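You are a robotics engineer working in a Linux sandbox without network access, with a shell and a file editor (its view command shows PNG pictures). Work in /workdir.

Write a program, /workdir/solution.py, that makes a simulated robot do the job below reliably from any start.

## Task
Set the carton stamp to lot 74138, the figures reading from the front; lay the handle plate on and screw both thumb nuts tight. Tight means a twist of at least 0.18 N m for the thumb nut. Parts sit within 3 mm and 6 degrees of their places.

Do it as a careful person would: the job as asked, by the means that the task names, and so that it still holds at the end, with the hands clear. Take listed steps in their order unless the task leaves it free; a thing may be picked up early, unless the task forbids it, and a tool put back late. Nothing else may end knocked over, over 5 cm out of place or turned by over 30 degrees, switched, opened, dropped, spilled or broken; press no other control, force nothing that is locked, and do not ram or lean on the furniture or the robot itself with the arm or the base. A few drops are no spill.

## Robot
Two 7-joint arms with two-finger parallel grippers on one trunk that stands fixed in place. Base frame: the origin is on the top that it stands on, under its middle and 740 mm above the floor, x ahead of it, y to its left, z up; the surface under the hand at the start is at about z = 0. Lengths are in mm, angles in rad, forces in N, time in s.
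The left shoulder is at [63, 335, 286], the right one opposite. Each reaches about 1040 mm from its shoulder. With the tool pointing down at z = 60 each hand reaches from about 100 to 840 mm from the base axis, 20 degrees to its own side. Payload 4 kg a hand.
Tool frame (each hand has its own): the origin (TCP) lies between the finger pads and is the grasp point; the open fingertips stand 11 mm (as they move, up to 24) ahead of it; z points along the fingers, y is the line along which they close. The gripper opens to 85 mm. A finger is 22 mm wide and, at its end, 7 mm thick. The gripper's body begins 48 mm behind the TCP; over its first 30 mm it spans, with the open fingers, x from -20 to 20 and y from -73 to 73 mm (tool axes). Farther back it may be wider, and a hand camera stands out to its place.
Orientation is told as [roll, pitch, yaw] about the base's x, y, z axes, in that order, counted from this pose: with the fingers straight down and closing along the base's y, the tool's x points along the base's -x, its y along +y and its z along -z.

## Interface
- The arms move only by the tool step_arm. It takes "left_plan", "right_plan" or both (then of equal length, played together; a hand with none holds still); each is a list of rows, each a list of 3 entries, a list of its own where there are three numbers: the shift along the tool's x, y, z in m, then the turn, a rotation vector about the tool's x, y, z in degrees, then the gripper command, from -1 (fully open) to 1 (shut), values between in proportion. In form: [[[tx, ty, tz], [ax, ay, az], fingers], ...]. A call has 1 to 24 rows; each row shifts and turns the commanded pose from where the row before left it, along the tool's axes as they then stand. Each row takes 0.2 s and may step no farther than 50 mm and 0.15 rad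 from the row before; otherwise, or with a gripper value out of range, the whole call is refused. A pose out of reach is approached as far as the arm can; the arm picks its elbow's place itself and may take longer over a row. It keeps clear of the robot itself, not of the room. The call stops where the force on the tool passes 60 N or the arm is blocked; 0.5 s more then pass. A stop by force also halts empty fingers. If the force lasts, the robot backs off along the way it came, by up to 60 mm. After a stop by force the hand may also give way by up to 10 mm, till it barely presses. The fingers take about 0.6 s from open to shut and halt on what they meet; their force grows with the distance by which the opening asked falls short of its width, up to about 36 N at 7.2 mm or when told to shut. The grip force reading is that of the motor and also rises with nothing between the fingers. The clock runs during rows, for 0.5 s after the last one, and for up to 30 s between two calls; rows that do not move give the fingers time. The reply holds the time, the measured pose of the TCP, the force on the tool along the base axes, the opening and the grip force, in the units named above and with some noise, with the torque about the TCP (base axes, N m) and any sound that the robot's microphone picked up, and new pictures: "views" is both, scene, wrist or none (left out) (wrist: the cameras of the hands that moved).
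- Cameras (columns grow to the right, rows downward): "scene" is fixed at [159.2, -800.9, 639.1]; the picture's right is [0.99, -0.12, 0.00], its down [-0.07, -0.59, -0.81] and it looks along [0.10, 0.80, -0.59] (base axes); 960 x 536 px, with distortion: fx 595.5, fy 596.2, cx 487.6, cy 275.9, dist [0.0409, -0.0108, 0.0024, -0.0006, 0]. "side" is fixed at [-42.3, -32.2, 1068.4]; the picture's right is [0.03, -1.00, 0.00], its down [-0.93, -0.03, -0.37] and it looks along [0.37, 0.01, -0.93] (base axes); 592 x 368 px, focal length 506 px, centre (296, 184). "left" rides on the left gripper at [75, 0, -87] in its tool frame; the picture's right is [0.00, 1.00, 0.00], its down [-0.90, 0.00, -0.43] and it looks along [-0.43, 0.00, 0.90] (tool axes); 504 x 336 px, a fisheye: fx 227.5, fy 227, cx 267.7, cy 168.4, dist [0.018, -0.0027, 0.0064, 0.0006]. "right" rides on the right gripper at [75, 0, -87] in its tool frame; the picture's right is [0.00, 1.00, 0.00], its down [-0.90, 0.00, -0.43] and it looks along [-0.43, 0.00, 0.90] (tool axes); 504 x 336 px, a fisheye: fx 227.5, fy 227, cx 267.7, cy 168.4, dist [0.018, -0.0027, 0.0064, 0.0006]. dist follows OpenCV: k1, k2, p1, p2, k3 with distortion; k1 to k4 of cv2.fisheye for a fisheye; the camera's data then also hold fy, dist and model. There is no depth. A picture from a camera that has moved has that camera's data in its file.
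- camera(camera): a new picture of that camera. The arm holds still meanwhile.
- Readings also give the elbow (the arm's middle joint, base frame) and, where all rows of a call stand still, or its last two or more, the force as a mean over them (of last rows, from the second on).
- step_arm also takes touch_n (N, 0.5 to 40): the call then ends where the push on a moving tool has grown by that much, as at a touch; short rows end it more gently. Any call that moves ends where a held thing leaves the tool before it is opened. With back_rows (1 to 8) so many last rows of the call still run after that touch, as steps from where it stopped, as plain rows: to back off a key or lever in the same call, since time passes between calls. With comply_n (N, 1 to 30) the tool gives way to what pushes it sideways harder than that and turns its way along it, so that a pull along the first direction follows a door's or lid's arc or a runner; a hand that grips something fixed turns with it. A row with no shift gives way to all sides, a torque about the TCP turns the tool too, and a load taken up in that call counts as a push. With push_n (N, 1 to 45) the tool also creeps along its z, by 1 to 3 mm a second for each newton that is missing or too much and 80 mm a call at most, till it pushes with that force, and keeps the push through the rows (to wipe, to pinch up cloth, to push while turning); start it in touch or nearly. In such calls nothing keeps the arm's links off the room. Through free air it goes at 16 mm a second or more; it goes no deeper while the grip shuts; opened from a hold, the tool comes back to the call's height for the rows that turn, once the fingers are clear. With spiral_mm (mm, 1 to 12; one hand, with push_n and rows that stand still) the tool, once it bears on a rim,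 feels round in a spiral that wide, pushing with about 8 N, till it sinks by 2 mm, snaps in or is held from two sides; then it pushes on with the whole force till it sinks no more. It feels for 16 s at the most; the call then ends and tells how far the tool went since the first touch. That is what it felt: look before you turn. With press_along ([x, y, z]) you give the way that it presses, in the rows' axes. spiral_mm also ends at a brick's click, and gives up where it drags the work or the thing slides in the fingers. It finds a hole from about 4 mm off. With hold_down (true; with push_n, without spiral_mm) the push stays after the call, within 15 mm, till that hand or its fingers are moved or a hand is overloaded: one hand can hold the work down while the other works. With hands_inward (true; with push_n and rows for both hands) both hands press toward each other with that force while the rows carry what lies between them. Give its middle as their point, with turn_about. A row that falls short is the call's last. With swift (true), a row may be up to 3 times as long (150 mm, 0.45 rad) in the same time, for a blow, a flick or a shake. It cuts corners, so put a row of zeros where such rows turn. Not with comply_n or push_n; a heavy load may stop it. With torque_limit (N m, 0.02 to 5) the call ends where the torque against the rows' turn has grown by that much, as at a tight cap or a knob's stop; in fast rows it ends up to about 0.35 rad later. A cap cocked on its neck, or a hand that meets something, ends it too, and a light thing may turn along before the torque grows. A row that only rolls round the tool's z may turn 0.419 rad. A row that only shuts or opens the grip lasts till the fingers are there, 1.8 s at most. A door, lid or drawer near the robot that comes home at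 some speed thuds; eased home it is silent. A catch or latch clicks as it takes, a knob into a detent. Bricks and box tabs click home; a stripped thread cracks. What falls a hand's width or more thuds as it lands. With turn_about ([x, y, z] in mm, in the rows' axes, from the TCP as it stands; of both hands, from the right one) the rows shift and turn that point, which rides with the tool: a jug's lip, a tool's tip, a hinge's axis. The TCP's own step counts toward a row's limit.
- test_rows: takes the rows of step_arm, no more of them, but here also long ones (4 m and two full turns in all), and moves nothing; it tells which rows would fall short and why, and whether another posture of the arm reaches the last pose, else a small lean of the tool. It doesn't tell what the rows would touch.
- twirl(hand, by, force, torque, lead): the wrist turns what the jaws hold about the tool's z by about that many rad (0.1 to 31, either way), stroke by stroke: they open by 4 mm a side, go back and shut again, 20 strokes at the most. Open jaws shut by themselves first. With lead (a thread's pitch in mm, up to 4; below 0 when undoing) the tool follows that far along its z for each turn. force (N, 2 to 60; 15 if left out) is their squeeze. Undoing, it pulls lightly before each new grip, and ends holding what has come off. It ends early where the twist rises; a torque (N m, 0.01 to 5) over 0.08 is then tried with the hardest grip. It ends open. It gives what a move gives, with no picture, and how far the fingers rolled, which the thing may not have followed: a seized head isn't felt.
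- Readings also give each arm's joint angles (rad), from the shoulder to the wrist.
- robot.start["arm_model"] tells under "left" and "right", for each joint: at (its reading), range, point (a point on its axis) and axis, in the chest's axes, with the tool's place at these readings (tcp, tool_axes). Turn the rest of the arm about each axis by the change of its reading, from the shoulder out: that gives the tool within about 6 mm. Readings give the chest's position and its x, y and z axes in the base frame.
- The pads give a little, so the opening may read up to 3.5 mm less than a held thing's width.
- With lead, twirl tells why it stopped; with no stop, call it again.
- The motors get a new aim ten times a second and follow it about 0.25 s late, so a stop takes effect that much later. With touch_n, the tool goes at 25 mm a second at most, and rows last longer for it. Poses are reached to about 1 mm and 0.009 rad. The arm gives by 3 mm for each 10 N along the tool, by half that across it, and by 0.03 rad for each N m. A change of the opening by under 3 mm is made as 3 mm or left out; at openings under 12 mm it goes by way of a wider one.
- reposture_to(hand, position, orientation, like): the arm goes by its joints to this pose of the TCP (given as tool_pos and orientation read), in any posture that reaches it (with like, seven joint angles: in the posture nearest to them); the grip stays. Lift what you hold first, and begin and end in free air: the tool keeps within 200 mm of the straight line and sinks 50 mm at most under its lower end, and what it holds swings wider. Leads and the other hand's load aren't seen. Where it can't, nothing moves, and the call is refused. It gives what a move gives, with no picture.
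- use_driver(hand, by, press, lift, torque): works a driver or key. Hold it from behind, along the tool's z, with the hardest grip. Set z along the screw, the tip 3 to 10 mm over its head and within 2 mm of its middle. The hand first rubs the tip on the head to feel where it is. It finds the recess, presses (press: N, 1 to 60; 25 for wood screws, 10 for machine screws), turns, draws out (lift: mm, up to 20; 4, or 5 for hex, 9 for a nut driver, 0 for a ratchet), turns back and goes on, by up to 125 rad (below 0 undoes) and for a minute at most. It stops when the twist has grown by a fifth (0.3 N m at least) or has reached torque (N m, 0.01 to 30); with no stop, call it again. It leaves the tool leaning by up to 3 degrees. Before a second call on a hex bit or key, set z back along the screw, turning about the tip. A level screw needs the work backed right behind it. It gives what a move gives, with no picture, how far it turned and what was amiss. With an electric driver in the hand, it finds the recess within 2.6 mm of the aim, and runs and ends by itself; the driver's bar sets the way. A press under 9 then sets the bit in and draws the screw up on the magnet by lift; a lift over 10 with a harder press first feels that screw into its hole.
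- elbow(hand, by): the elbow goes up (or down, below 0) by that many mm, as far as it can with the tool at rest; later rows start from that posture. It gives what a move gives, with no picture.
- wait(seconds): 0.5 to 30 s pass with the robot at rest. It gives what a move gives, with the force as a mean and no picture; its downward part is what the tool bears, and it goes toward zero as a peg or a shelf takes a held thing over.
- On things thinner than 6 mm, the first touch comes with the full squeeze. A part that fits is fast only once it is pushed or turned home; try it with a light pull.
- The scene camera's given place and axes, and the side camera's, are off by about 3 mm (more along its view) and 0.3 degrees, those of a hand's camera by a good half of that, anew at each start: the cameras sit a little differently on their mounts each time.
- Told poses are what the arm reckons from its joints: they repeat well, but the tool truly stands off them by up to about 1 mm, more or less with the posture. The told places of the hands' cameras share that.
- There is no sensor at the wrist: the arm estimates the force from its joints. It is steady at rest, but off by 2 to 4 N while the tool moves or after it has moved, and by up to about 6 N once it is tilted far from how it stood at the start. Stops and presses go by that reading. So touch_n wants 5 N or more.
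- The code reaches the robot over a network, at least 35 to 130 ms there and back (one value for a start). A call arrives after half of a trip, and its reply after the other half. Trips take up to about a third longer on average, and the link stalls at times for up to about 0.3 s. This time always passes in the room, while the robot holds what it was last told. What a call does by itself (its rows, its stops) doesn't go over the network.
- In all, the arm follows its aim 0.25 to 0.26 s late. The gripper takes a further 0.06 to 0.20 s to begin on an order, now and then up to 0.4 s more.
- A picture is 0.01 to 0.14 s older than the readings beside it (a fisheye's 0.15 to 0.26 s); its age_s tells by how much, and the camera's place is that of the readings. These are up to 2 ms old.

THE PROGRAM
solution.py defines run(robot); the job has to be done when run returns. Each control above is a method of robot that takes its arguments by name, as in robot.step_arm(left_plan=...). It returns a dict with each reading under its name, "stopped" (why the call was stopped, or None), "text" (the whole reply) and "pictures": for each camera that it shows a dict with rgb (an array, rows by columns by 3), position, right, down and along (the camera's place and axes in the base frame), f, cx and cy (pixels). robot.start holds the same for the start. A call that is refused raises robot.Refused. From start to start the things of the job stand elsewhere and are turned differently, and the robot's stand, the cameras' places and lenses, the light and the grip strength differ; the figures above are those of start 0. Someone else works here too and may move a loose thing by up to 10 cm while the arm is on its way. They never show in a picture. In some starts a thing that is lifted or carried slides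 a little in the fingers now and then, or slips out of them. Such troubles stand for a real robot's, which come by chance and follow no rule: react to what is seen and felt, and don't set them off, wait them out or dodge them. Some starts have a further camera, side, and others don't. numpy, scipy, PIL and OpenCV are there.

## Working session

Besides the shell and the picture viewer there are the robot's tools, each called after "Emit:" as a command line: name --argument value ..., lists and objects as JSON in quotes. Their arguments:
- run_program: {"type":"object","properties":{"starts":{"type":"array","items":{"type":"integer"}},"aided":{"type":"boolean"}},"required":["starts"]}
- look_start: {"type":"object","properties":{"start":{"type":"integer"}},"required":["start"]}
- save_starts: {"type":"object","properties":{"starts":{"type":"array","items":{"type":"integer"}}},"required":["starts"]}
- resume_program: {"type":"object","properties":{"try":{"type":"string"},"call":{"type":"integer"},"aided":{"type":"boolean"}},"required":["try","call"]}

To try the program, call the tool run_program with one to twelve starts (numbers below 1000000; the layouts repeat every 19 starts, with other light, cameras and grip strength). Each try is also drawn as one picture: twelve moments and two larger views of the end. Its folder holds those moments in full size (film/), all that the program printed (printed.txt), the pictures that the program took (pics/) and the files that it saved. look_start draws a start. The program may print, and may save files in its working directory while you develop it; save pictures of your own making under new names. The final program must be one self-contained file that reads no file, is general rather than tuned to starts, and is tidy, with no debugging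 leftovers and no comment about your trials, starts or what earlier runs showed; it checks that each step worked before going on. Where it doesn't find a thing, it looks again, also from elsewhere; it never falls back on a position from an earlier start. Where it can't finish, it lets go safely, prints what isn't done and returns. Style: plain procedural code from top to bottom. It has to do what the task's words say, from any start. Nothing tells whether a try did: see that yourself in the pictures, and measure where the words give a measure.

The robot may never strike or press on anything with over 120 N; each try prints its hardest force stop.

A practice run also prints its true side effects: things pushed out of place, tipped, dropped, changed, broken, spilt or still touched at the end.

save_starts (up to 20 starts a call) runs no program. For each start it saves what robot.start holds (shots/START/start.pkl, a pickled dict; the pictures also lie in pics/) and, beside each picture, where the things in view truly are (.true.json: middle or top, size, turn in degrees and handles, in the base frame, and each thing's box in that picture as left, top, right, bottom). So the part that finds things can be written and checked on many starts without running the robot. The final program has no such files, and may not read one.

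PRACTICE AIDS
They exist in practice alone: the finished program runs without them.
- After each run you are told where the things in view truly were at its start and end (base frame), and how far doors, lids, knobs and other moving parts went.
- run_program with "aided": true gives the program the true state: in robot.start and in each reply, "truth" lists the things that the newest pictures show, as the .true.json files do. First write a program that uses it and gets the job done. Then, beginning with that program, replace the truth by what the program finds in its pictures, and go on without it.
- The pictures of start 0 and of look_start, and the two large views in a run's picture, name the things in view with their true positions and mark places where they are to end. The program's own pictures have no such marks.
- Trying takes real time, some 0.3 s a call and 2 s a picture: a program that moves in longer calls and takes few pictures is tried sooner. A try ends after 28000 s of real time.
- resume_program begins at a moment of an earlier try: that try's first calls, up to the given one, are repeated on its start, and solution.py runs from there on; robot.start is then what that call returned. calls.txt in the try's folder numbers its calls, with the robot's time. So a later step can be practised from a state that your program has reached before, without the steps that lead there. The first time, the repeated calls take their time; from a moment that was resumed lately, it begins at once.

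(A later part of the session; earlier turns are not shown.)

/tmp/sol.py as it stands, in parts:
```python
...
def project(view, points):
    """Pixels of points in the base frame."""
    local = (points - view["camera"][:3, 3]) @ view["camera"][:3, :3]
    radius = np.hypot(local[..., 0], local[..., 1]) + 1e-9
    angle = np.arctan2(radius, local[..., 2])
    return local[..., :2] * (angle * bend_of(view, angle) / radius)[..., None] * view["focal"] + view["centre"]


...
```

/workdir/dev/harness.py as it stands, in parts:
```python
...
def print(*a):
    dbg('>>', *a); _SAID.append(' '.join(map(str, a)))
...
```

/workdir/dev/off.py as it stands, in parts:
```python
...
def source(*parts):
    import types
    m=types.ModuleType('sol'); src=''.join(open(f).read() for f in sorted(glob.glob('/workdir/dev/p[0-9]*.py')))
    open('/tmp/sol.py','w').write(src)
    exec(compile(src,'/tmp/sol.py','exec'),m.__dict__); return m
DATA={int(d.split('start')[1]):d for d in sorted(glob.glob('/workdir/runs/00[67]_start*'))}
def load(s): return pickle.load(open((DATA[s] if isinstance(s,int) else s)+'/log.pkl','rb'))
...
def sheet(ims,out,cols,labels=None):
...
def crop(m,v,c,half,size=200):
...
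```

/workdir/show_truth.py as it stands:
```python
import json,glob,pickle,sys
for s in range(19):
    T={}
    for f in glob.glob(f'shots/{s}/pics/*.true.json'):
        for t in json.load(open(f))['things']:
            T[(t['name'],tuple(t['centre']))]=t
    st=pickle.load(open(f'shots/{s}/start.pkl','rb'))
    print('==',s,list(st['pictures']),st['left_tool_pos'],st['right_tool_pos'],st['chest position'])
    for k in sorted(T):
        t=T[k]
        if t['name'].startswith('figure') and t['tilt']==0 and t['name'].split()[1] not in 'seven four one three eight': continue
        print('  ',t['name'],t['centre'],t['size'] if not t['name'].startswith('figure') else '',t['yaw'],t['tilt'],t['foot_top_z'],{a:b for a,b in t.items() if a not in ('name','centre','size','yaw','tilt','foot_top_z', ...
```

```bash
cd /workdir; python show_truth.py | head -250
```

```text
== 0 ['scene', 'right', 'left', 'side'] [523.7, 344.8, 265.1] [444.8, -117.6, 286.1] [-0.1, -0.0, 285.7]
   figure eight type [314.0, 154.0, 31.0]  -78.0 0 [11.0, 50.0] 
   figure four type [372.0, 218.0, 31.0]  -78.0 0 [11.0, 50.0] 
   figure one type [310.0, 402.0, 13.0]  21.0 90 [0.0, 26.0] 
   figure seven type [452.0, 289.0, 10.0]  23.0 90 [0.0, 20.0] 
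   figure three type [217.0, 259.0, 10.0]  177.0 90 [0.0, 20.0] 
   handle plate [275.0, -249.0, 43.0] [192.0, 32.0, 64.0] 172.0 11 [0.0, 86.0] 
   setting cradle [348.0, -20.0, 12.0] [236.0, 96.0, 23.0] -90.0 0 [0.0, 23.0] 
   stamp leaflet [575.0, -35.0, 133.0] [420.0, 193.0, 265.0] -85.0 0 [0.0, 265.0] 
   stamp parts board [342.0, -274.0, 9.0] [210.0, 150.0, 18.0] -95.0 0 [0.0, 18.0] 
   thumb nut [279.0, -382.0, 11.0] [28.0, 28.0, 15.0] -65.0 42 [-7.0, 29.0] 
   thumb nut [396.0, -166.0, 12.0] [28.0, 28.0, 15.0] -125.0 46 [-7.0, 30.0] 
   type holder [348.0, -20.0, 41.0] [192.0, 36.0, 57.0] -90.0 0 [12.0, 69.0] 
   type rack [333.0, 235.0, 11.0] [210.0, 130.0, 22.0] -78.0 0 [0.0, 22.0] 
== 1 ['scene', 'right', 'left', 'side'] [383.6, 254.6, 304.9] [430.2, -161.8, 256.0] [0.1, -0.0, 285.9]
   figure eight type [248.0, 110.0, 31.0]  -90.0 0 [11.0, 50.0] 
   figure four type [318.0, 160.0, 31.0]  -90.0 0 [11.0, 50.0] 
   figure one type [134.0, 154.0, 20.0]  -100.0 180 [0.0, 39.0] 
   figure seven type [332.0, 325.0, 10.0]  65.0 90 [0.0, 20.0] 
   figure three type [374.0, 178.0, 10.0]  129.0 90 [0.0, 20.0] 
   handle plate [252.0, -410.0, 40.0] [192.0, 32.0, 64.0] 161.0 0 [8.0, 72.0] 
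   setting cradle [298.0, -70.0, 12.0] [236.0, 96.0, 23.0] -90.0 0 [0.0, 23.0] 
   stamp leaflet [509.0, -136.0, 133.0] [420.0, 193.0, 265.0] -89.0 0 [0.0, 265.0] 
   stamp parts board [293.0, -323.0, 9.0] [210.0, 150.0, 18.0] -102.0 0 [0.0, 18.0] 
   thumb nut [226.0, -278.0, 16.0] [28.0, 28.0, 15.0] -74.0 0 [8.0, 23.0] 
   thumb nut [361.0, -306.0, 16.0] [28.0, 28.0, 15.0] 115.0 0 [8.0, 23.0] 
   type holder [298.0, -70.0, 41.0] [192.0, 36.0, 57.0] -90.0 0 [12.0, 69.0] 
   type rack [283.0, 185.0, 11.0] [210.0, 130.0, 22.0] -90.0 0 [0.0, 22.0] 
== 2 ['scene', 'right', 'left', 'side'] [401.1, 481.7, 285.4] [376.5, 5.7, 316.3] [0.2, -0.0, 285.9]
   figure eight type [297.0, 111.0, 10.0]  0.0 90 [0.0, 20.0] 
   figure four type [268.0, 210.0, 31.0]  -90.0 0 [11.0, 50.0] 
   figure one type [201.0, 430.0, 20.0]  -11.0 180 [0.0, 39.0] 
   figure seven type [268.0, 260.0, 31.0]  -90.0 0 [11.0, 50.0] 
   figure three type [198.0, 210.0, 31.0]  -90.0 0 [11.0, 50.0] 
   handle plate [230.0, -191.0, 23.0] [192.0, 32.0, 64.0] -16.0 86 [5.0, 41.0] 
   setting cradle [248.0, -20.0, 12.0] [236.0, 96.0, 23.0] -90.0 0 [0.0, 23.0] 
   stamp leaflet [486.0, 85.0, 133.0] [420.0, 193.0, 265.0] -91.0 0 [0.0, 265.0] 
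   stamp parts board [266.0, -276.0, 9.0] [210.0, 150.0, 18.0] -97.0 0 [0.0, 18.0] 
   thumb nut [251.0, -388.0, 11.0] [28.0, 28.0, 15.0] -126.0 41 [-6.0, 29.0] 
   thumb nut [275.0, -178.0, 16.0] [28.0, 28.0, 15.0] -87.0 0 [8.0, 23.0] 
   type holder [248.0, -20.0, 41.0] [192.0, 36.0, 57.0] -90.0 0 [12.0, 69.0] 
   type rack [233.0, 235.0, 11.0] [210.0, 130.0, 22.0] -90.0 0 [0.0, 22.0] 
== 3 ['scene', 'right', 'left', 'side'] [401.9, 224.0, 334.7] [450.8, -92.5, 270.1] [-0.1, 0.1, 285.7]
   figure eight type [248.0, 110.0, 31.0]  -90.0 0 [11.0, 50.0] 
   figure four type [205.0, 263.0, 20.0]  173.0 0 [0.0, 39.0] 
   figure one type [374.0, 75.0, 10.0]  -127.0 85 [-2.0, 21.0] 
   figure seven type [303.0, 338.0, 10.0]  102.0 90 [0.0, 20.0] 
   figure three type [248.0, 160.0, 31.0]  -90.0 0 [11.0, 50.0] 
   handle plate [335.0, -351.0, 50.0] [192.0, 32.0, 64.0] -96.0 0 [18.0, 82.0] 
   setting cradle [298.0, -70.0, 12.0] [236.0, 96.0, 23.0] -90.0 0 [0.0, 23.0] 
   stamp leaflet [509.0, -99.0, 133.0] [420.0, 193.0, 265.0] -87.0 0 [0.0, 265.0] 
   stamp parts board [300.0, -347.0, 9.0] [210.0, 150.0, 18.0] -96.0 0 [0.0, 18.0] 
   thumb nut [226.0, -261.0, 11.0] [28.0, 28.0, 15.0] -35.0 42 [-7.0, 29.0] 
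   thumb nut [228.0, -433.0, 16.0] [28.0, 28.0, 15.0] -98.0 0 [8.0, 23.0] 
   type holder [298.0, -70.0, 41.0] [192.0, 36.0, 57.0] -90.0 0 [12.0, 69.0] 
   type rack [283.0, 185.0, 11.0] [210.0, 130.0, 22.0] -90.0 0 [0.0, 22.0] 
== 4 ['scene', 'right', 'left', 'side'] [467.7, 388.7, 285.7] [374.1, -36.6, 318.2] [0.0, -0.1, 285.8]
   figure eight type [203.0, 113.0, 20.0]  90.0 37 [-2.0, 41.0] 
   figure four type [268.0, 210.0, 31.0]  -90.0 0 [11.0, 50.0] 
   figure one type [143.0, 312.0, 13.0]  -75.0 90 [0.0, 26.0] 
   figure seven type [268.0, 260.0, 31.0]  -90.0 0 [11.0, 50.0] 
   figure three type [328.0, 152.0, 10.0]  70.0 90 [0.0, 20.0] 
   handle plate [331.0, -442.0, 17.0] [192.0, 32.0, 64.0] 58.0 96 [-9.0, 44.0] 
   setting cradle [248.0, -20.0, 12.0] [236.0, 96.0, 23.0] -90.0 0 [0.0, 23.0] 
   stamp leaflet [496.0, -85.0, 133.0] [420.0, 193.0, 265.0] -97.0 0 [0.0, 265.0] 
   stamp parts board [248.0, -313.0, 9.0] [210.0, 150.0, 18.0] -88.0 0 [0.0, 18.0] 
   thumb nut [181.0, -378.0, 16.0] [28.0, 28.0, 15.0] 21.0 0 [8.0, 23.0] 
   thumb nut [219.0, -253.0, 16.0] [28.0, 28.0, 15.0] 78.0 0 [8.0, 23.0] 
   type holder [248.0, -20.0, 41.0] [192.0, 36.0, 57.0] -90.0 0 [12.0, 69.0] 
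   type rack [233.0, 235.0, 11.0] [210.0, 130.0, 22.0] -90.0 0 [0.0, 22.0] 
== 5 ['scene', 'right', 'left', 'side'] [440.1, 317.9, 303.3] [456.3, -55.6, 271.7] [0.1, 0.0, 285.9]
   figure eight type [152.0, 119.0, 10.0]  168.0 90 [0.0, 20.0] 
   figure four type [360.0, 106.0, 20.0]  6.0 0 [0.0, 39.0] 
   figure one type [234.0, 355.0, 13.0]  -11.0 90 [0.0, 26.0] 
   figure seven type [318.0, 210.0, 31.0]  -90.0 0 [11.0, 50.0] 
   figure three type [388.0, 130.0, 13.0]  -79.0 81 [-3.0, 28.0] 
   handle plate [328.0, -382.0, 48.0] [192.0, 32.0, 64.0] 109.0 10 [0.0, 97.0] 
   setting cradle [298.0, -70.0, 12.0] [236.0, 96.0, 23.0] -90.0 0 [0.0, 23.0] 
   stamp leaflet [513.0, 61.0, 133.0] [420.0, 193.0, 265.0] -95.0 0 [0.0, 265.0] 
   stamp parts board [287.0, -310.0, 9.0] [210.0, 150.0, 18.0] -90.0 0 [0.0, 18.0] 
   thumb nut [246.0, -313.0, 16.0] [28.0, 28.0, 15.0] -59.0 0 [8.0, 23.0] 
   thumb nut [255.0, -372.0, 16.0] [28.0, 28.0, 15.0] -172.0 0 [8.0, 23.0] 
   type holder [298.0, -70.0, 41.0] [192.0, 36.0, 57.0] -90.0 0 [12.0, 69.0] 
   type rack [283.0, 185.0, 11.0] [210.0, 130.0, 22.0] -90.0 0 [0.0, 22.0] 
== 6 ['scene', 'right', 'left', 'side'] [488.0, 237.7, 257.4] [440.9, -130.1, 316.9] [-0.1, -0.1, 285.9]
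   figure eight type [298.0, 110.0, 31.0]  -90.0 0 [11.0, 50.0] 
   figure four type [461.0, 150.0, 10.0]  76.0 90 [0.0, 20.0] 
   figure one type [298.0, 260.0, 31.0]  -90.0 0 [11.0, 50.0] 
   figure seven type [478.0, 196.0, 20.0]  -77.0 180 [0.0, 39.0] 
   figure three type [223.0, 270.0, 10.0]  -34.0 90 [0.0, 20.0] 
   handle plate [255.0, -480.0, 15.0] [192.0, 32.0, 64.0] -179.0 86 [-3.0, 33.0] 
   setting cradle [348.0, -70.0, 12.0] [236.0, 96.0, 23.0] -90.0 0 [0.0, 23.0] 
   stamp leaflet [589.0, -54.0, 133.0] [420.0, 193.0, 265.0] -85.0 0 [0.0, 265.0] 
   stamp parts board [338.0, -321.0, 9.0] [210.0, 150.0, 18.0] -91.0 0 [0.0, 18.0] 
   thumb nut [294.0, -237.0, 16.0] [28.0, 28.0, 15.0] -171.0 0 [8.0, 23.0] 
   thumb nut [333.0, -362.0, 16.0] [28.0, 28.0, 15.0] -145.0 0 [8.0, 23.0] 
   type holder [348.0, -70.0, 41.0] [192.0, 36.0, 57.0] -90.0 0 [12.0, 69.0] 
   type rack [333.0, 185.0, 11.0] [210.0, 130.0, 22.0] -90.0 0 [0.0, 22.0] 
== 7 ['scene', 'right', 'left', 'side'] [450.8, 540.6, 279.9] [374.4, 35.7, 337.7] [-0.0, 0.0, 285.9]
   figure eight type [208.0, 163.0, 10.0]  -171.0 90 [0.0, 20.0] 
   figure four type [481.0, 255.0, 20.0]  -90.0 180 [0.0, 39.0] 
   figure one type [298.0, 360.0, 31.0]  -90.0 0 [11.0, 50.0] 
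   figure seven type [368.0, 310.0, 31.0]  -90.0 0 [11.0, 50.0] 
   figure three type [208.0, 243.0, 10.0]  -163.0 90 [0.0, 20.0] 
   handle plate [406.0, -255.0, 50.0] [192.0, 32.0, 64.0] -89.0 0 [18.0, 82.0] 
   setting cradle [348.0, 30.0, 12.0] [236.0, 96.0, 23.0] -90.0 0 [0.0, 23.0] 
   stamp leaflet [581.0, 33.0, 133.0] [420.0, 193.0, 265.0] -85.0 0 [0.0, 265.0] 
   stamp parts board [371.0, -255.0, 9.0] [210.0, 150.0, 18.0] -89.0 0 [0.0, 18.0] 
   thumb nut [249.0, -318.0, 8.0] [28.0, 28.0, 15.0] 101.0 0 [0.0, 15.0] 
   thumb nut [297.0, -188.0, 16.0] [28.0, 28.0, 15.0] 91.0 0 [8.0, 23.0] 
   type holder [348.0, 30.0, 41.0] [192.0, 36.0, 57.0] -90.0 0 [12.0, 69.0] 
   type rack [333.0, 285.0, 11.0] [210.0, 130.0, 22.0] -90.0 0 [0.0, 22.0] 
== 8 ['scene', 'right', 'left', 'side'] [518.7, 392.0, 277.8] [445.4, -114.9, 332.2] [-0.1, -0.2, 285.6]
   figure eight type [302.0, 111.0, 31.0]  -88.0 0 [11.0, 50.0] 
   figure four type [371.0, 163.0, 31.0]  -88.0 0 [11.0, 50.0] 
   figure one type [293.0, 336.0, 10.0]  85.0 90 [0.0, 20.0] 
   figure seven type [369.0, 213.0, 31.0]  -88.0 0 [11.0, 50.0] 
   figure three type [301.0, 161.0, 31.0]  -88.0 0 [11.0, 50.0] 
   handle plate [287.0, -409.0, 40.0] [192.0, 32.0, 64.0] 162.0 0 [8.0, 72.0] 
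   setting cradle [348.0, -70.0, 12.0] [236.0, 96.0, 23.0] -90.0 0 [0.0, 23.0] 
   stamp leaflet [616.0, -97.0, 133.0] [420.0, 193.0, 265.0] -94.0 0 [0.0, 265.0] 
   stamp parts board [332.0, -346.0, 9.0] [210.0, 150.0, 18.0] -105.0 0 [0.0, 18.0] 
   thumb nut [328.0, -279.0, 16.0] [28.0, 28.0, 15.0] 88.0 0 [8.0, 23.0] 
   thumb nut [420.0, -272.0, 16.0] [28.0, 28.0, 15.0] 71.0 0 [8.0, 23.0] 
   type holder [348.0, -70.0, 41.0] [192.0, 36.0, 57.0] -90.0 0 [12.0, 69.0] 
   type rack [335.0, 187.0, 11.0] [210.0, 130.0, 22.0] -88.0 0 [0.0, 22.0] 
== 9 ['scene', 'right', 'left', 'side'] [404.6, 479.5, 275.5] [376.0, -7.2, 290.3] [-0.1, 0.1, 285.7]
   figure eight type [249.0, 160.0, 31.0]  -88.0 0 [11.0, 50.0] 
   figure four type [412.0, 246.0, 13.0]  -86.0 90 [0.0, 26.0] 
   figure one type [244.0, 309.0, 31.0]  -88.0 0 [11.0, 50.0] 
   figure seven type [204.0, 302.0, 13.0]  1.0 81 [-3.0, 28.0] 
   figure three type [248.0, 209.0, 31.0]  -88.0 0 [11.0, 50.0] 
   handle plate [332.0, -353.0, 50.0] [192.0, 32.0, 64.0] 86.0 0 [18.0, 82.0] 
   setting cradle [298.0, -20.0, 12.0] [236.0, 96.0, 23.0] -90.0 0 [0.0, 23.0] 
   stamp leaflet [550.0, -96.0, 133.0] [420.0, 193.0, 265.0] -81.0 0 [0.0, 265.0] 
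   stamp parts board [307.0, -311.0, 9.0] [210.0, 150.0, 18.0] -85.0 0 [0.0, 18.0] 
   thumb nut [257.0, -253.0, 16.0] [28.0, 28.0, 15.0] -92.0 0 [8.0, 23.0] 
   thumb nut [365.0, -208.0, 16.0] [28.0, 28.0, 15.0] 3.0 0 [8.0, 23.0] 
   type holder [298.0, -20.0, 41.0] [192.0, 36.0, 57.0] -90.0 0 [12.0, 69.0] 
   type rack [282.0, 236.0, 11.0] [210.0, 130.0, 22.0] -88.0 0 [0.0, 22.0] 
== 10 ['scene', 'right', 'left', 'side'] [536.5, 84.8, 295.1] [458.7, -291.7, 308.0] [0.1, 0.1, 285.8]
   figure eight type [198.0, 10.0, 31.0]  -90.0 0 [11.0, 50.0] 
   figure four type [112.0, 135.0, 13.0]  81.0 90 [0.0, 26.0] 
   figure one type [255.0, 205.0, 20.0]  68.0 0 [0.0, 39.0] 
   figure seven type [278.0, -37.0, 20.0]  90.0 37 [-2.0, 41.0] 
   figure three type [198.0, 60.0, 31.0]  -90.0 0 [11.0, 50.0] 
   handle plate [300.0, -489.0, 40.0] [192.0, 32.0, 64.0] -124.0 0 [8.0, 72.0] 
   setting cradle [248.0, -170.0, 12.0] [236.0, 96.0, 23.0] -90.0 0 [0.0, 23.0] 
   stamp leaflet [507.0, -166.0, 133.0] [420.0, 193.0, 265.0] -94.0 0 [0.0, 265.0] 
   stamp parts board [229.0, -420.0, 9.0] [210.0, 150.0, 18.0] -86.0 0 [0.0, 18.0] 
   thumb nut [147.0, -528.0, 8.0] [28.0, 28.0, 15.0] -108.0 0 [0.0, 15.0] 
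   thumb nut [345.0, -302.0, 8.0] [28.0, 28.0, 15.0] -144.0 0 [0.0, 15.0] 
   type holder [248.0, -170.0, 41.0] [192.0, 36.0, 57.0] -90.0 0 [12.0, 69.0] 
   type rack [233.0, 85.0, 11.0] [210.0, 130.0, 22.0] -90.0 0 [0.0, 22.0] 
== 11 ['scene', 'right', 'left', 'side'] [406.8, 361.1, 323.5] [375.2, 22.6, 287.8] [0.2, -0.0, 285.7]
   figure eight type [248.0, 210.0, 31.0]  -90.0 0 [11.0, 50.0] 
   figure four type [318.0, 260.0, 31.0]  -90.0 0 [11.0, 50.0] 
   figure one type [248.0, 360.0, 31.0]  -90.0 0 [11.0, 50.0] 
   figure seven type [318.0, 310.0, 31.0]  -90.0 0 [11.0, 50.0] 
   figure three type [248.0, 260.0, 31.0]  -90.0 0 [11.0, 50.0] 
   handle plate [345.0, -217.0, 23.0] [192.0, 32.0, 64.0] -1.0 86 [5.0, 41.0] 
   setting cradle [298.0, 30.0, 12.0] [236.0, 96.0, 23.0] -90.0 0 [0.0, 23.0] 
   stamp leaflet [551.0, 111.0, 133.0] [420.0, 193.0, 265.0] -91.0 0 [0.0, 265.0] 
   stamp parts board [288.0, -225.0, 9.0] [210.0, 150.0, 18.0] -90.0 0 [0.0, 18.0] 
   thumb nut [272.0, -318.0, 16.0] [28.0, 28.0, 15.0] 55.0 0 [8.0, 23.0] 
   thumb nut [374.0, -156.0, 9.0] [28.0, 28.0, 15.0] -44.0 13 [-3.0, 21.0] 
   type holder [298.0, 30.0, 41.0] [192.0, 36.0, 57.0] -90.0 0 [12.0, 69.0] 
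   type rack [283.0, 285.0, 11.0] [210.0, 130.0, 22.0] -90.0 0 [0.0, 22.0] 
== 12 ['scene', 'right', 'left', 'side'] [434.4, 405.2, 269.0] [376.2, 10.3, 307.4] [-0.1, -0.0, 285.9]
   figure eight type [198.0, 160.0, 31.0]  -90.0 0 [11.0, 50.0] 
   figure four type [311.0, 159.0, 20.0]  -49.0 0 [0.0, 39.0] 
   figure one type [302.0, 350.0, 20.0]  -14.0 0 [0.0, 39.0] 
   figure seven type [334.0, 238.0, 10.0]  135.0 90 [0.0, 20.0] 
   figure three type [180.0, 407.0, 13.0]  2.0 90 [0.0, 26.0] 
   handle plate [196.0, -403.0, 40.0] [192.0, 32.0, 64.0] -69.0 0 [8.0, 72.0] 
   setting cradle [248.0, -20.0, 12.0] [236.0, 96.0, 23.0] -90.0 0 [0.0, 23.0] 
   stamp leaflet [479.0, 88.0, 133.0] [420.0, 193.0, 265.0] -82.0 0 [0.0, 265.0] 
   thumb nut [266.0, -196.0, 13.0] [28.0, 28.0, 15.0] -106.0 48 [-4.0, 29.0] 
   thumb nut [318.0, -260.0, 16.0] [28.0, 28.0, 15.0] 108.0 0 [8.0, 23.0] 
   type holder [248.0, -20.0, 41.0] [192.0, 36.0, 57.0] -90.0 0 [12.0, 69.0] 
   type rack [233.0, 235.0, 11.0] [210.0, 130.0, 22.0] -90.0 0 [0.0, 22.0] 
== 13 ['scene', 'right', 'left', 'side'] [431.2, 545.0, 362.6] [372.0, 54.5, 299.5] [0.3, 0.0, 285.7]
   figure eight type [169.0, 182.0, 10.0]  170.0 90 [0.0, 20.0] 
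   figure four type [318.0, 260.0, 31.0]  -90.0 0 [11.0, 50.0] 
   figure one type [191.0, 393.0, 10.0]  169.0 90 [0.0, 20.0] 
   figure seven type [318.0, 310.0, 31.0]  -90.0 0 [11.0, 50.0] 
   figure three type [248.0, 260.0, 31.0]  -90.0 0 [11.0, 50.0] 
   handle plate [338.0, -341.0, 48.0] [192.0, 32.0, 64.0] -110.0 10 [0.0, 96.0] 
   setting cradle [298.0, 30.0, 12.0] [236.0, 96.0, 23.0] -90.0 0 [0.0, 23.0] 
   stamp leaflet [552.0, 91.0, 133.0] [420.0, 193.0, 265.0] -88.0 0 [0.0, 265.0] 
   stamp parts board [309.0, -261.0, 9.0] [210.0, 150.0, 18.0] -99.0 0 [0.0, 18.0] 
   thumb nut [241.0, -279.0, 16.0] [28.0, 28.0, 15.0] -156.0 0 [8.0, 23.0] 
   thumb nut [262.0, -232.0, 16.0] [28.0, 28.0, 15.0] -102.0 0 [8.0, 23.0] 
   type holder [298.0, 30.0, 41.0] [192.0, 36.0, 57.0] -90.0 0 [12.0, 69.0] 
   type rack [283.0, 285.0, 11.0] [210.0, 130.0, 22.0] -90.0 0 [0.0, 22.0] 
== 14 ['scene', 'right', 'left', 'side'] [420.4, 186.7, 337.7] [429.7, -164.2, 296.8] [-0.0, 0.0, 285.9]
   figure eight type [213.0, 209.0, 10.0]  4.0 90 [0.0, 20.0] 
   figure four type [327.0, 21.0, 20.0]  -85.0 0 [0.0, 39.0] 
   figure one type [401.0, 325.0, 20.0]  -179.0 180 [0.0, 39.0] 
   figure seven type [368.0, 160.0, 31.0]  -90.0 0 [11.0, 50.0] 
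   figure three type [298.0, 110.0, 31.0]  -90.0 0 [11.0, 50.0] 
   handle plate [302.0, -342.0, 40.0] [192.0, 32.0, 64.0] -173.0 0 [8.0, 72.0] 
   setting cradle [348.0, -120.0, 12.0] [236.0, 96.0, 23.0] -90.0 0 [0.0, 23.0] 
   stamp leaflet [588.0, -7.0, 133.0] [420.0, 193.0, 265.0] -82.0 0 [0.0, 265.0] 
   stamp parts board [342.0, -417.0, 9.0] [210.0, 150.0, 18.0] -98.0 0 [0.0, 18.0] 
   thumb nut [254.0, -436.0, 10.0] [28.0, 28.0, 15.0] -40.0 34 [-6.0, 27.0] 
   thumb nut [428.0, -283.0, 8.0] [28.0, 28.0, 15.0] 117.0 0 [0.0, 15.0] 
   type holder [348.0, -120.0, 41.0] [192.0, 36.0, 57.0] -90.0 0 [12.0, 69.0] 
   type rack [333.0, 135.0, 11.0] [210.0, 130.0, 22.0] -90.0 0 [0.0, 22.0] 
== 15 ['scene', 'right', 'left', 'side'] [459.0, 23.7, 362.4] [351.6, -297.1, 353.6] [0.1, -0.1, 285.9]
   figure eight type [198.0, 10.0, 31.0]  -90.0 0 [11.0, 50.0] 
   figure four type [268.0, 60.0, 31.0]  -90.0 0 [11.0, 50.0] 
   figure one type [181.0, 221.0, 10.0]  -60.0 90 [0.0, 20.0] 
   figure seven type [215.0, -37.0, 19.0]  -90.0 37 [-2.0, 41.0] 
   figure three type [198.0, 60.0, 31.0]  -90.0 0 [11.0, 50.0] 
   handle plate [309.0, -545.0, 46.0] [192.0, 32.0, 64.0] 115.0 9 [0.0, 91.0] 
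   setting cradle [248.0, -170.0, 12.0] [236.0, 96.0, 23.0] -90.0 0 [0.0, 23.0] 
   stamp leaflet [468.0, -62.0, 133.0] [420.0, 193.0, 265.0] -87.0 0 [0.0, 265.0] 
   stamp parts board [259.0, -446.0, 9.0] [210.0, 150.0, 18.0] -99.0 0 [0.0, 18.0] 
   thumb nut [149.0, -507.0, 8.0] [28.0, 28.0, 15.0] -13.0 0 [0.0, 15.0] 
   thumb nut [287.0, -374.0, 16.0] [28.0, 28.0, 15.0] -107.0 0 [8.0, 23.0] 
   type holder [248.0, -170.0, 41.0] [192.0, 36.0, 57.0] -90.0 0 [12.0, 69.0] 
   type rack [233.0, 85.0, 11.0] [210.0, 130.0, 22.0] -90.0 0 [0.0, 22.0] 
== 16 ['scene', 'right', 'left', 'side'] [508.9, 487.4, 252.4] [373.5, -42.0, 291.0] [0.0, -0.0, 285.7]
   figure eight type [198.0, 160.0, 31.0]  -90.0 0 [11.0, 50.0] 
   figure four type [353.0, 191.0, 10.0]  174.0 90 [0.0, 20.0] 
   figure one type [198.0, 310.0, 31.0]  -90.0 0 [11.0, 50.0] 
   figure seven type [268.0, 260.0, 31.0]  -90.0 0 [11.0, 50.0] 
   figure three type [198.0, 210.0, 31.0]  -90.0 0 [11.0, 50.0] 
   handle plate [280.0, -265.0, 50.0] [192.0, 32.0, 64.0] -81.0 0 [18.0, 82.0] 
   setting cradle [248.0, -20.0, 12.0] [236.0, 96.0, 23.0] -90.0 0 [0.0, 23.0] 
   stamp leaflet [505.0, 57.0, 133.0] [420.0, 193.0, 265.0] -94.0 0 [0.0, 265.0] 
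   stamp parts board [246.0, -271.0, 9.0] [210.0, 150.0, 18.0] -81.0 0 [0.0, 18.0] 
   thumb nut [186.0, -271.0, 16.0] [28.0, 28.0, 15.0] 26.0 0 [8.0, 23.0] 
   thumb nut [206.0, -349.0, 16.0] [28.0, 28.0, 15.0] -42.0 0 [8.0, 23.0] 
   type holder [248.0, -20.0, 41.0] [192.0, 36.0, 57.0] -90.0 0 [12.0, 69.0] 
   type rack [233.0, 235.0, 11.0] [210.0, 130.0, 22.0] -90.0 0 [0.0, 22.0] 
== 17 ['scene', 'right', 'left', 'side'] [381.2, 498.5, 330.8] [375.7, -16.7, 264.2] [0.1, -0.1, 285.7]
   figure eight type [294.0, 227.0, 31.0]  -95.0 0 [11.0, 50.0] 
   figure four type [443.0, 275.0, 10.0]  147.0 90 [0.0, 20.0] 
   figure one type [308.0, 376.0, 31.0]  -95.0 0 [11.0, 50.0] 
   figure seven type [373.0, 320.0, 31.0]  -95.0 0 [11.0, 50.0] 
   figure three type [299.0, 276.0, 31.0]  -95.0 0 [11.0, 50.0] 
   handle plate [392.0, -307.0, 50.0] [192.0, 32.0, 64.0] -91.0 0 [18.0, 82.0] 
   setting cradle [348.0, 30.0, 12.0] [236.0, 96.0, 23.0] -90.0 0 [0.0, 23.0] 
   stamp leaflet [573.0, 137.0, 133.0] [420.0, 193.0, 265.0] -86.0 0 [0.0, 265.0] 
   stamp parts board [341.0, -261.0, 9.0] [210.0, 150.0, 18.0] -93.0 0 [0.0, 18.0] 
   thumb nut [348.0, -168.0, 16.0] [28.0, 28.0, 15.0] -95.0 0 [8.0, 23.0] 
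   thumb nut [414.0, -163.0, 16.0] [28.0, 28.0, 15.0] 162.0 0 [8.0, 23.0] 
   type holder [348.0, 30.0, 41.0] [192.0, 36.0, 57.0] -90.0 0 [12.0, 69.0] 
```

```bash
cd /workdir; cat > /tmp/a.py <<'E'
import sys; sys.path.insert(0,'dev')
from off import *
m=source()
L=load(4)
print(L['log'][0]['truth'][:3])
ims=[e['view']['rgb'] for e in L['log'][:9]]
sheet(ims,'v1.png',3,[f"{i} {e['view']['hand']} {e.get('about',{}).get('name','')}" for i,e in enumerate(L['log'][:9])])
for s in DATA:
    L=load(s); print(s,len(L['log']))
E
python /tmp/a.py
```

```text
[{'name': 'figure seven type', 'centre': [268.0, 260.0, 31.0], 'size': [20.0, 26.0, 39.0], 'yaw': -90.0, 'tilt': 0, 'foot_top_z': [11.0, 50.0]}, {'name': 'figure four type', 'centre': [268.0, 210.0, 31.0], 'size': [20.0, 26.0, 39.0], 'yaw': -90.0, 'tilt': 0, 'foot_top_z': [11.0, 50.0]}, {'name': 'figure one type', 'centre': [143.0, 312.0, 13.0], 'size': [20.0, 26.0, 39.0], 'yaw': -75.0, 'tilt': 90, 'foot_top_z': [0.0, 26.0]}]
0 30
2 29
1 30
10 30
11 27
12 30
14 30
15 29
3 26
4 27
5 31
6 30
7 30
9 29
```

View /workdir/v1.png

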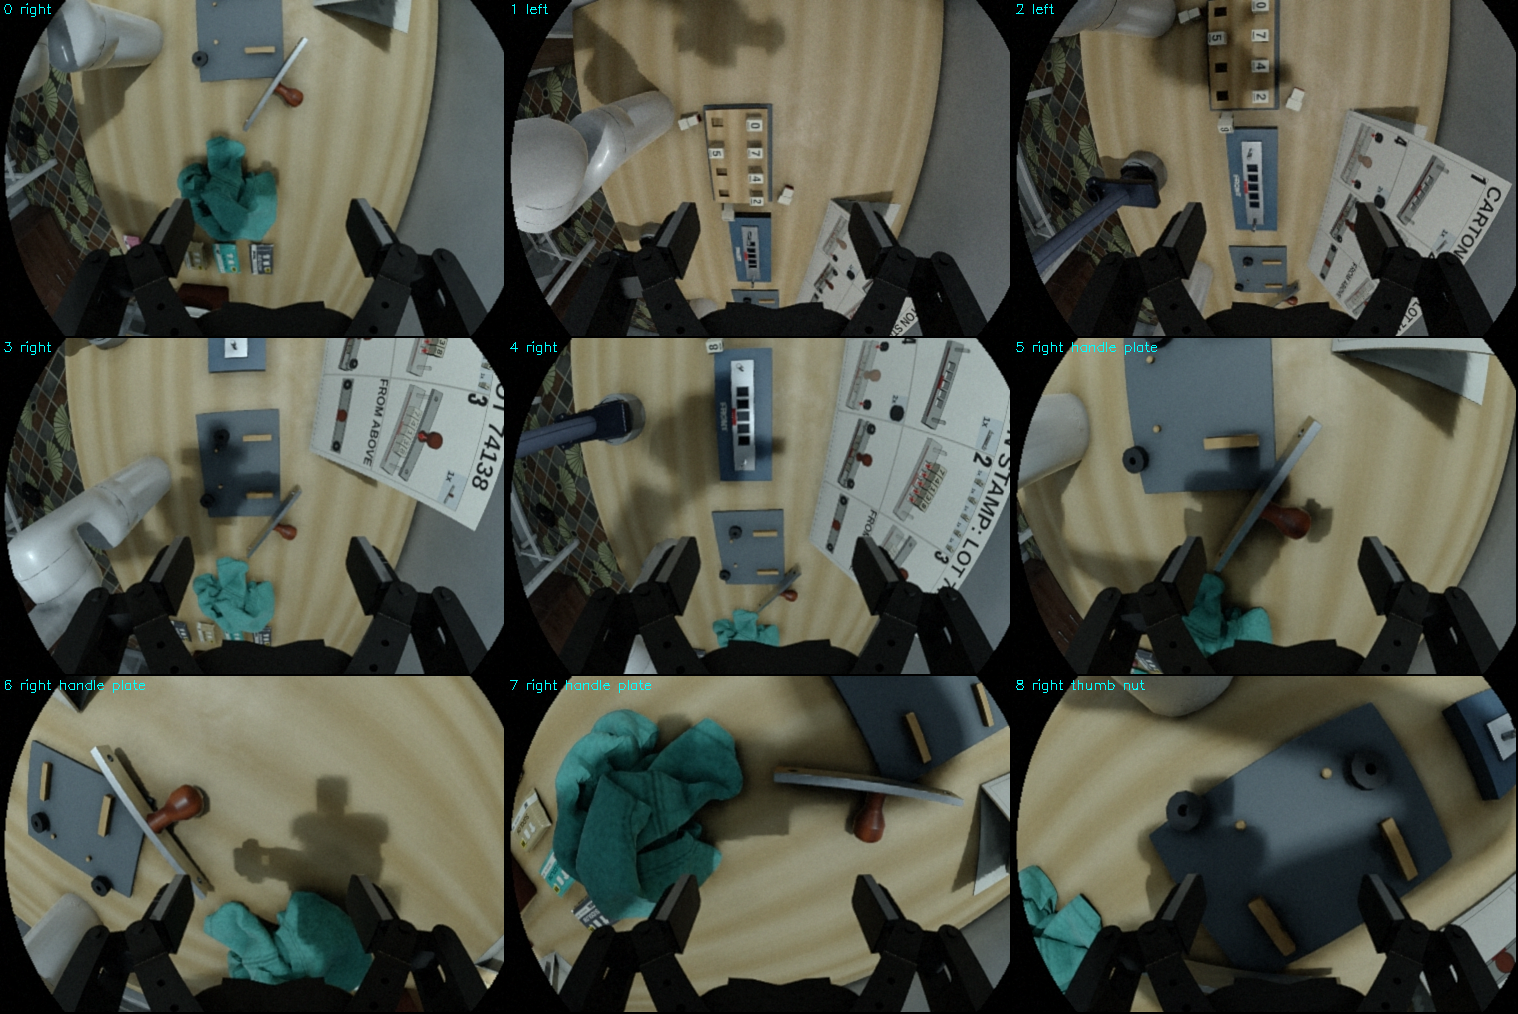

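```bash
cd /workdir; cat > /tmp/a.py <<'E'
import sys; sys.path.insert(0,'dev')
from off import *
m=source()
ims=[];lab=[]
for s in (0,1,3,4,5):
    L=load(s)
    for e in L['log']:
        t=e.get('about')
        if t and t['name'].startswith('figure') and t['centre'][2]<30:
            im,to=crop(m,e['view'],t['centre'],36,170); ims.append(im); lab.append(f"{s} {t['name'].split()[1]} {t['yaw']:.0f} {t['tilt']}")
sheet(ims[:45],'v1.png',9,lab[:45])
E
python /tmp/a.py
```

```text
(no output)
```

View /workdir/v1.png

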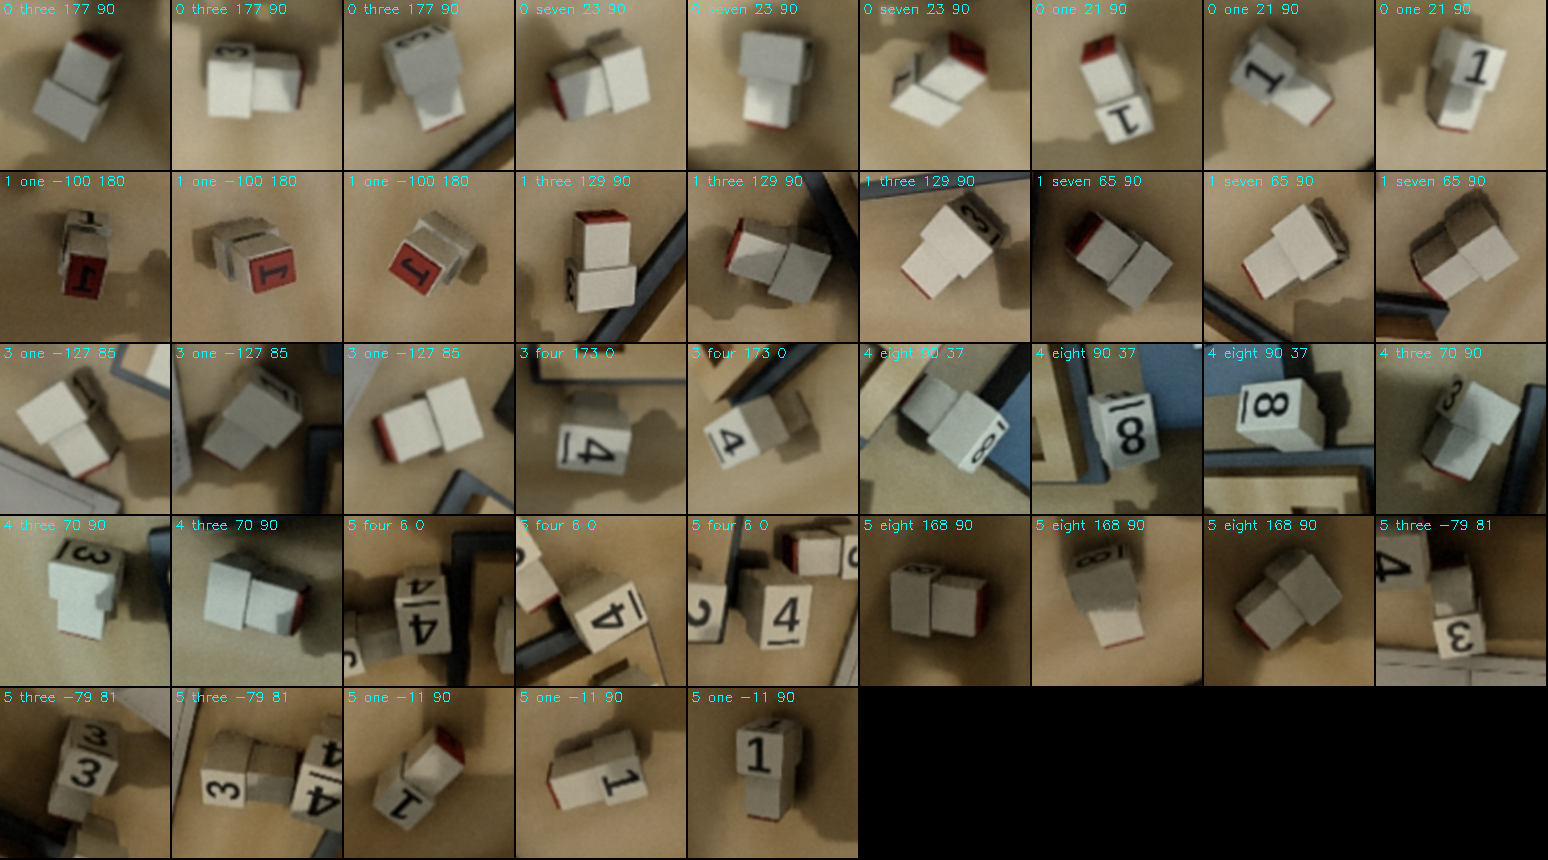

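```bash
cd /workdir; cat > /tmp/a.py <<'E'
import sys; sys.path.insert(0,'dev')
from off import *
m=source()
def feat(rgb):
    l=np.log(cv2.GaussianBlur(rgb.astype(np.float32),(0,0),0.8)+3)
    return np.dstack([l[...,0]-l[...,2],l[...,1]-(l[...,0]+l[...,2])/2,l.mean(2)])
def ref(f):
    s=f[20:200:3,90:420:3].reshape(-1,3); s=s[(s[:,2]>3.6)&(s[:,0]>0.2)&(s[:,0]<1.0)]
    return np.median(s,0)
for s in DATA:
    L=load(s)
    for h in ('left','right'):
        R=np.array([ref(feat(e['view']['rgb'])) for e in L['log'] if e['view']['hand']==h])
        print(s,h,len(R),np.median(R,0),R.std(0))
ims=[]
for s,i in((1,2),(4,2),(5,2),(7,3),(10,3),(12,3)):
    v=load(s)['log'][i]['view'];f=feat(v['rgb']);f=f-ref(f)
    ims+=[v['rgb'],128+f[...,0]*160,128+f[...,1]*400]
sheet([i[:250,40:480] for i in ims[:12]],'v1.png',3)
E
python /tmp/a.py
```

```text
0 left 2 [0.44 0.08 4.85] [0.   0.   0.01]
0 right 28 [0.38 0.08 4.87] [0.04 0.01 0.14]
2 left 2 [0.28 0.09 4.83] [0.   0.   0.03]
2 right 27 [0.32 0.08 4.86] [0.03 0.01 0.15]
1 left 2 [0.4  0.07 4.71] [0.01 0.   0.02]
1 right 28 [0.44 0.07 4.78] [0.04 0.01 0.14]
10 left 2 [0.26 0.08 4.82] [0.01 0.   0.  ]
10 right 28 [0.3  0.07 4.85] [0.03 0.01 0.1 ]
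11 left 2 [0.42 0.09 4.86] [0.01 0.   0.08]
11 right 25 [0.46 0.1  4.84] [0.04 0.01 0.18]
12 left 5 [0.35 0.05 4.83] [0.02 0.01 0.1 ]
12 right 25 [0.29 0.06 4.95] [0.03 0.01 0.13]
14 left 2 [0.42 0.08 4.8 ] [0.01 0.   0.05]
14 right 28 [0.4  0.09 4.74] [0.04 0.01 0.16]
15 left 2 [0.36 0.08 4.84] [0.01 0.   0.04]
15 right 27 [0.32 0.08 4.87] [0.05 0.01 0.19]
3 left 2 [0.41 0.07 4.86] [0.01 0.   0.03]
3 right 24 [0.38 0.08 4.8 ] [0.05 0.01 0.16]
4 left 2 [0.32 0.08 4.78] [0.   0.   0.02]
4 right 25 [0.31 0.11 4.66] [0.04 0.01 0.25]
5 left 2 [0.47 0.1  4.73] [0.01 0.   0.02]
5 right 29 [0.57 0.11 4.58] [0.06 0.01 0.15]
6 left 2 [0.38 0.07 4.88] [0. 0. 0.]
6 right 28 [0.39 0.06 4.86] [0.02 0.01 0.08]
7 left 7 [0.39 0.06 4.91] [0.02 0.01 0.08]
7 right 23 [0.29 0.08 4.97] [0.03 0.01 0.11]
9 left 2 [0.38 0.09 4.82] [0.01 0.   0.01]
9 right 27 [0.37 0.08 4.78] [0.04 0.01 0.22]
```

View /workdir/v1.png

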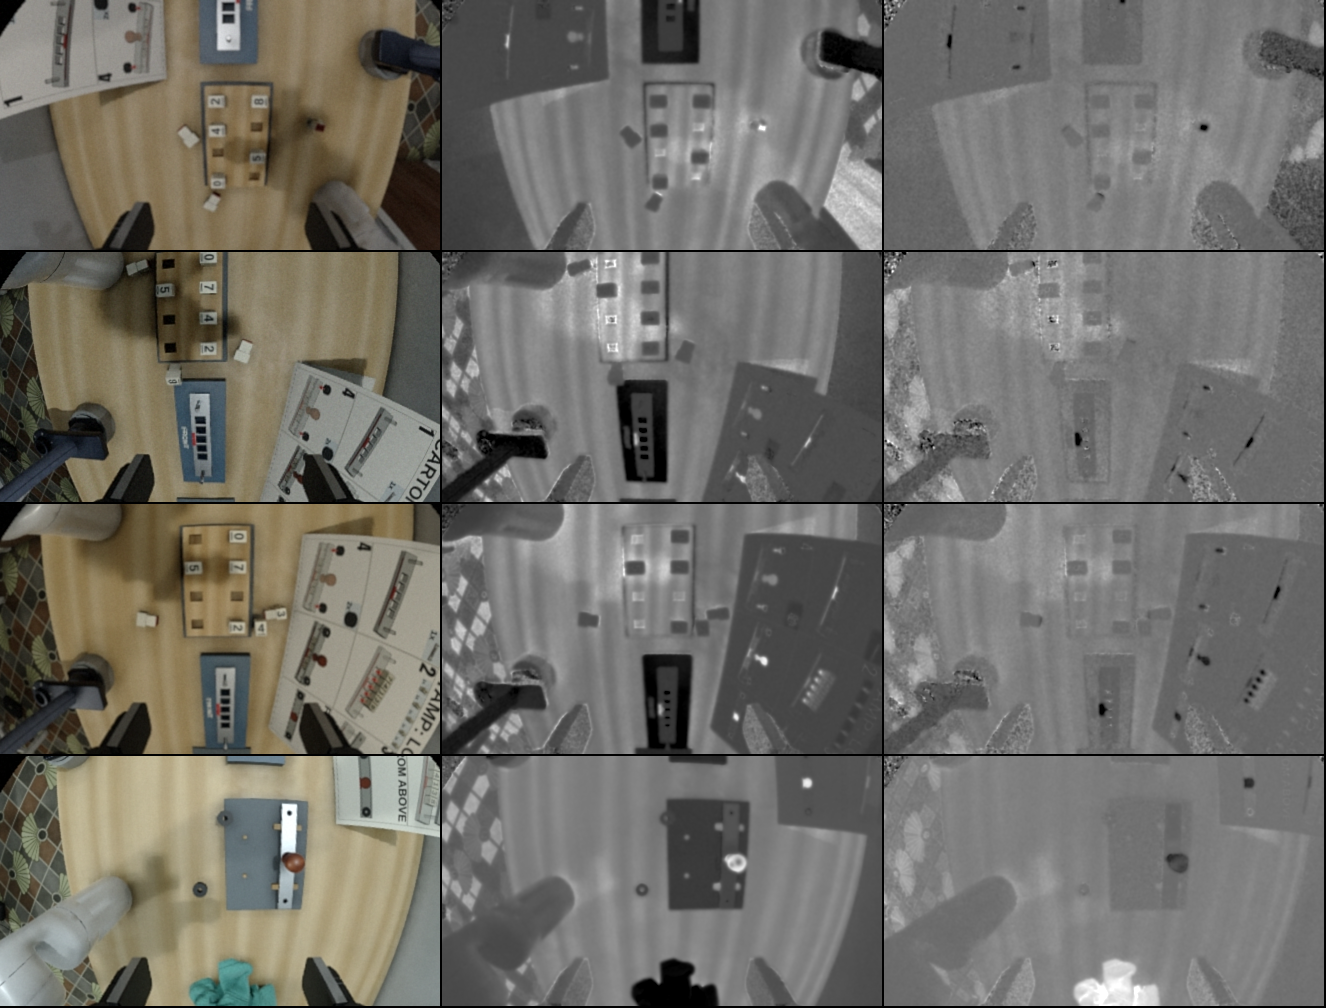

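```bash
cd /workdir; cat > /tmp/a.py <<'E'
import sys; sys.path.insert(0,'dev')
from off import *
m=source()
ims=[];lab=[]
for s in (0,3,7):
    L=load(s)
    for e in L['log']:
        t=e.get('about')
        if t and t['name']=='type holder':
            v=e['view'];c=np.array(t['centre']);
            g=np.meshgrid(np.arange(125,-125,-.25),np.arange(55,-55,-.25))
            P=np.dstack([c[0]+g[1],c[1]+g[0],g[0]*0+27])
            uv=m.project(v,P).astype(np.float32)
            im=cv2.remap(v['rgb'],uv[...,0],uv[...,1],cv2.INTER_CUBIC)
            im=(255*(im/255.)**0.7)
            ims.append(cv2.resize(im,None,fx=.75,fy=.75,interpolation=cv2.INTER_AREA)); lab.append(f"{s} {v['camera'][:3,3]-c}")
sheet(ims[:6],'v1.png',2,lab)
E
python /tmp/a.py
```

```text
(no output)
```

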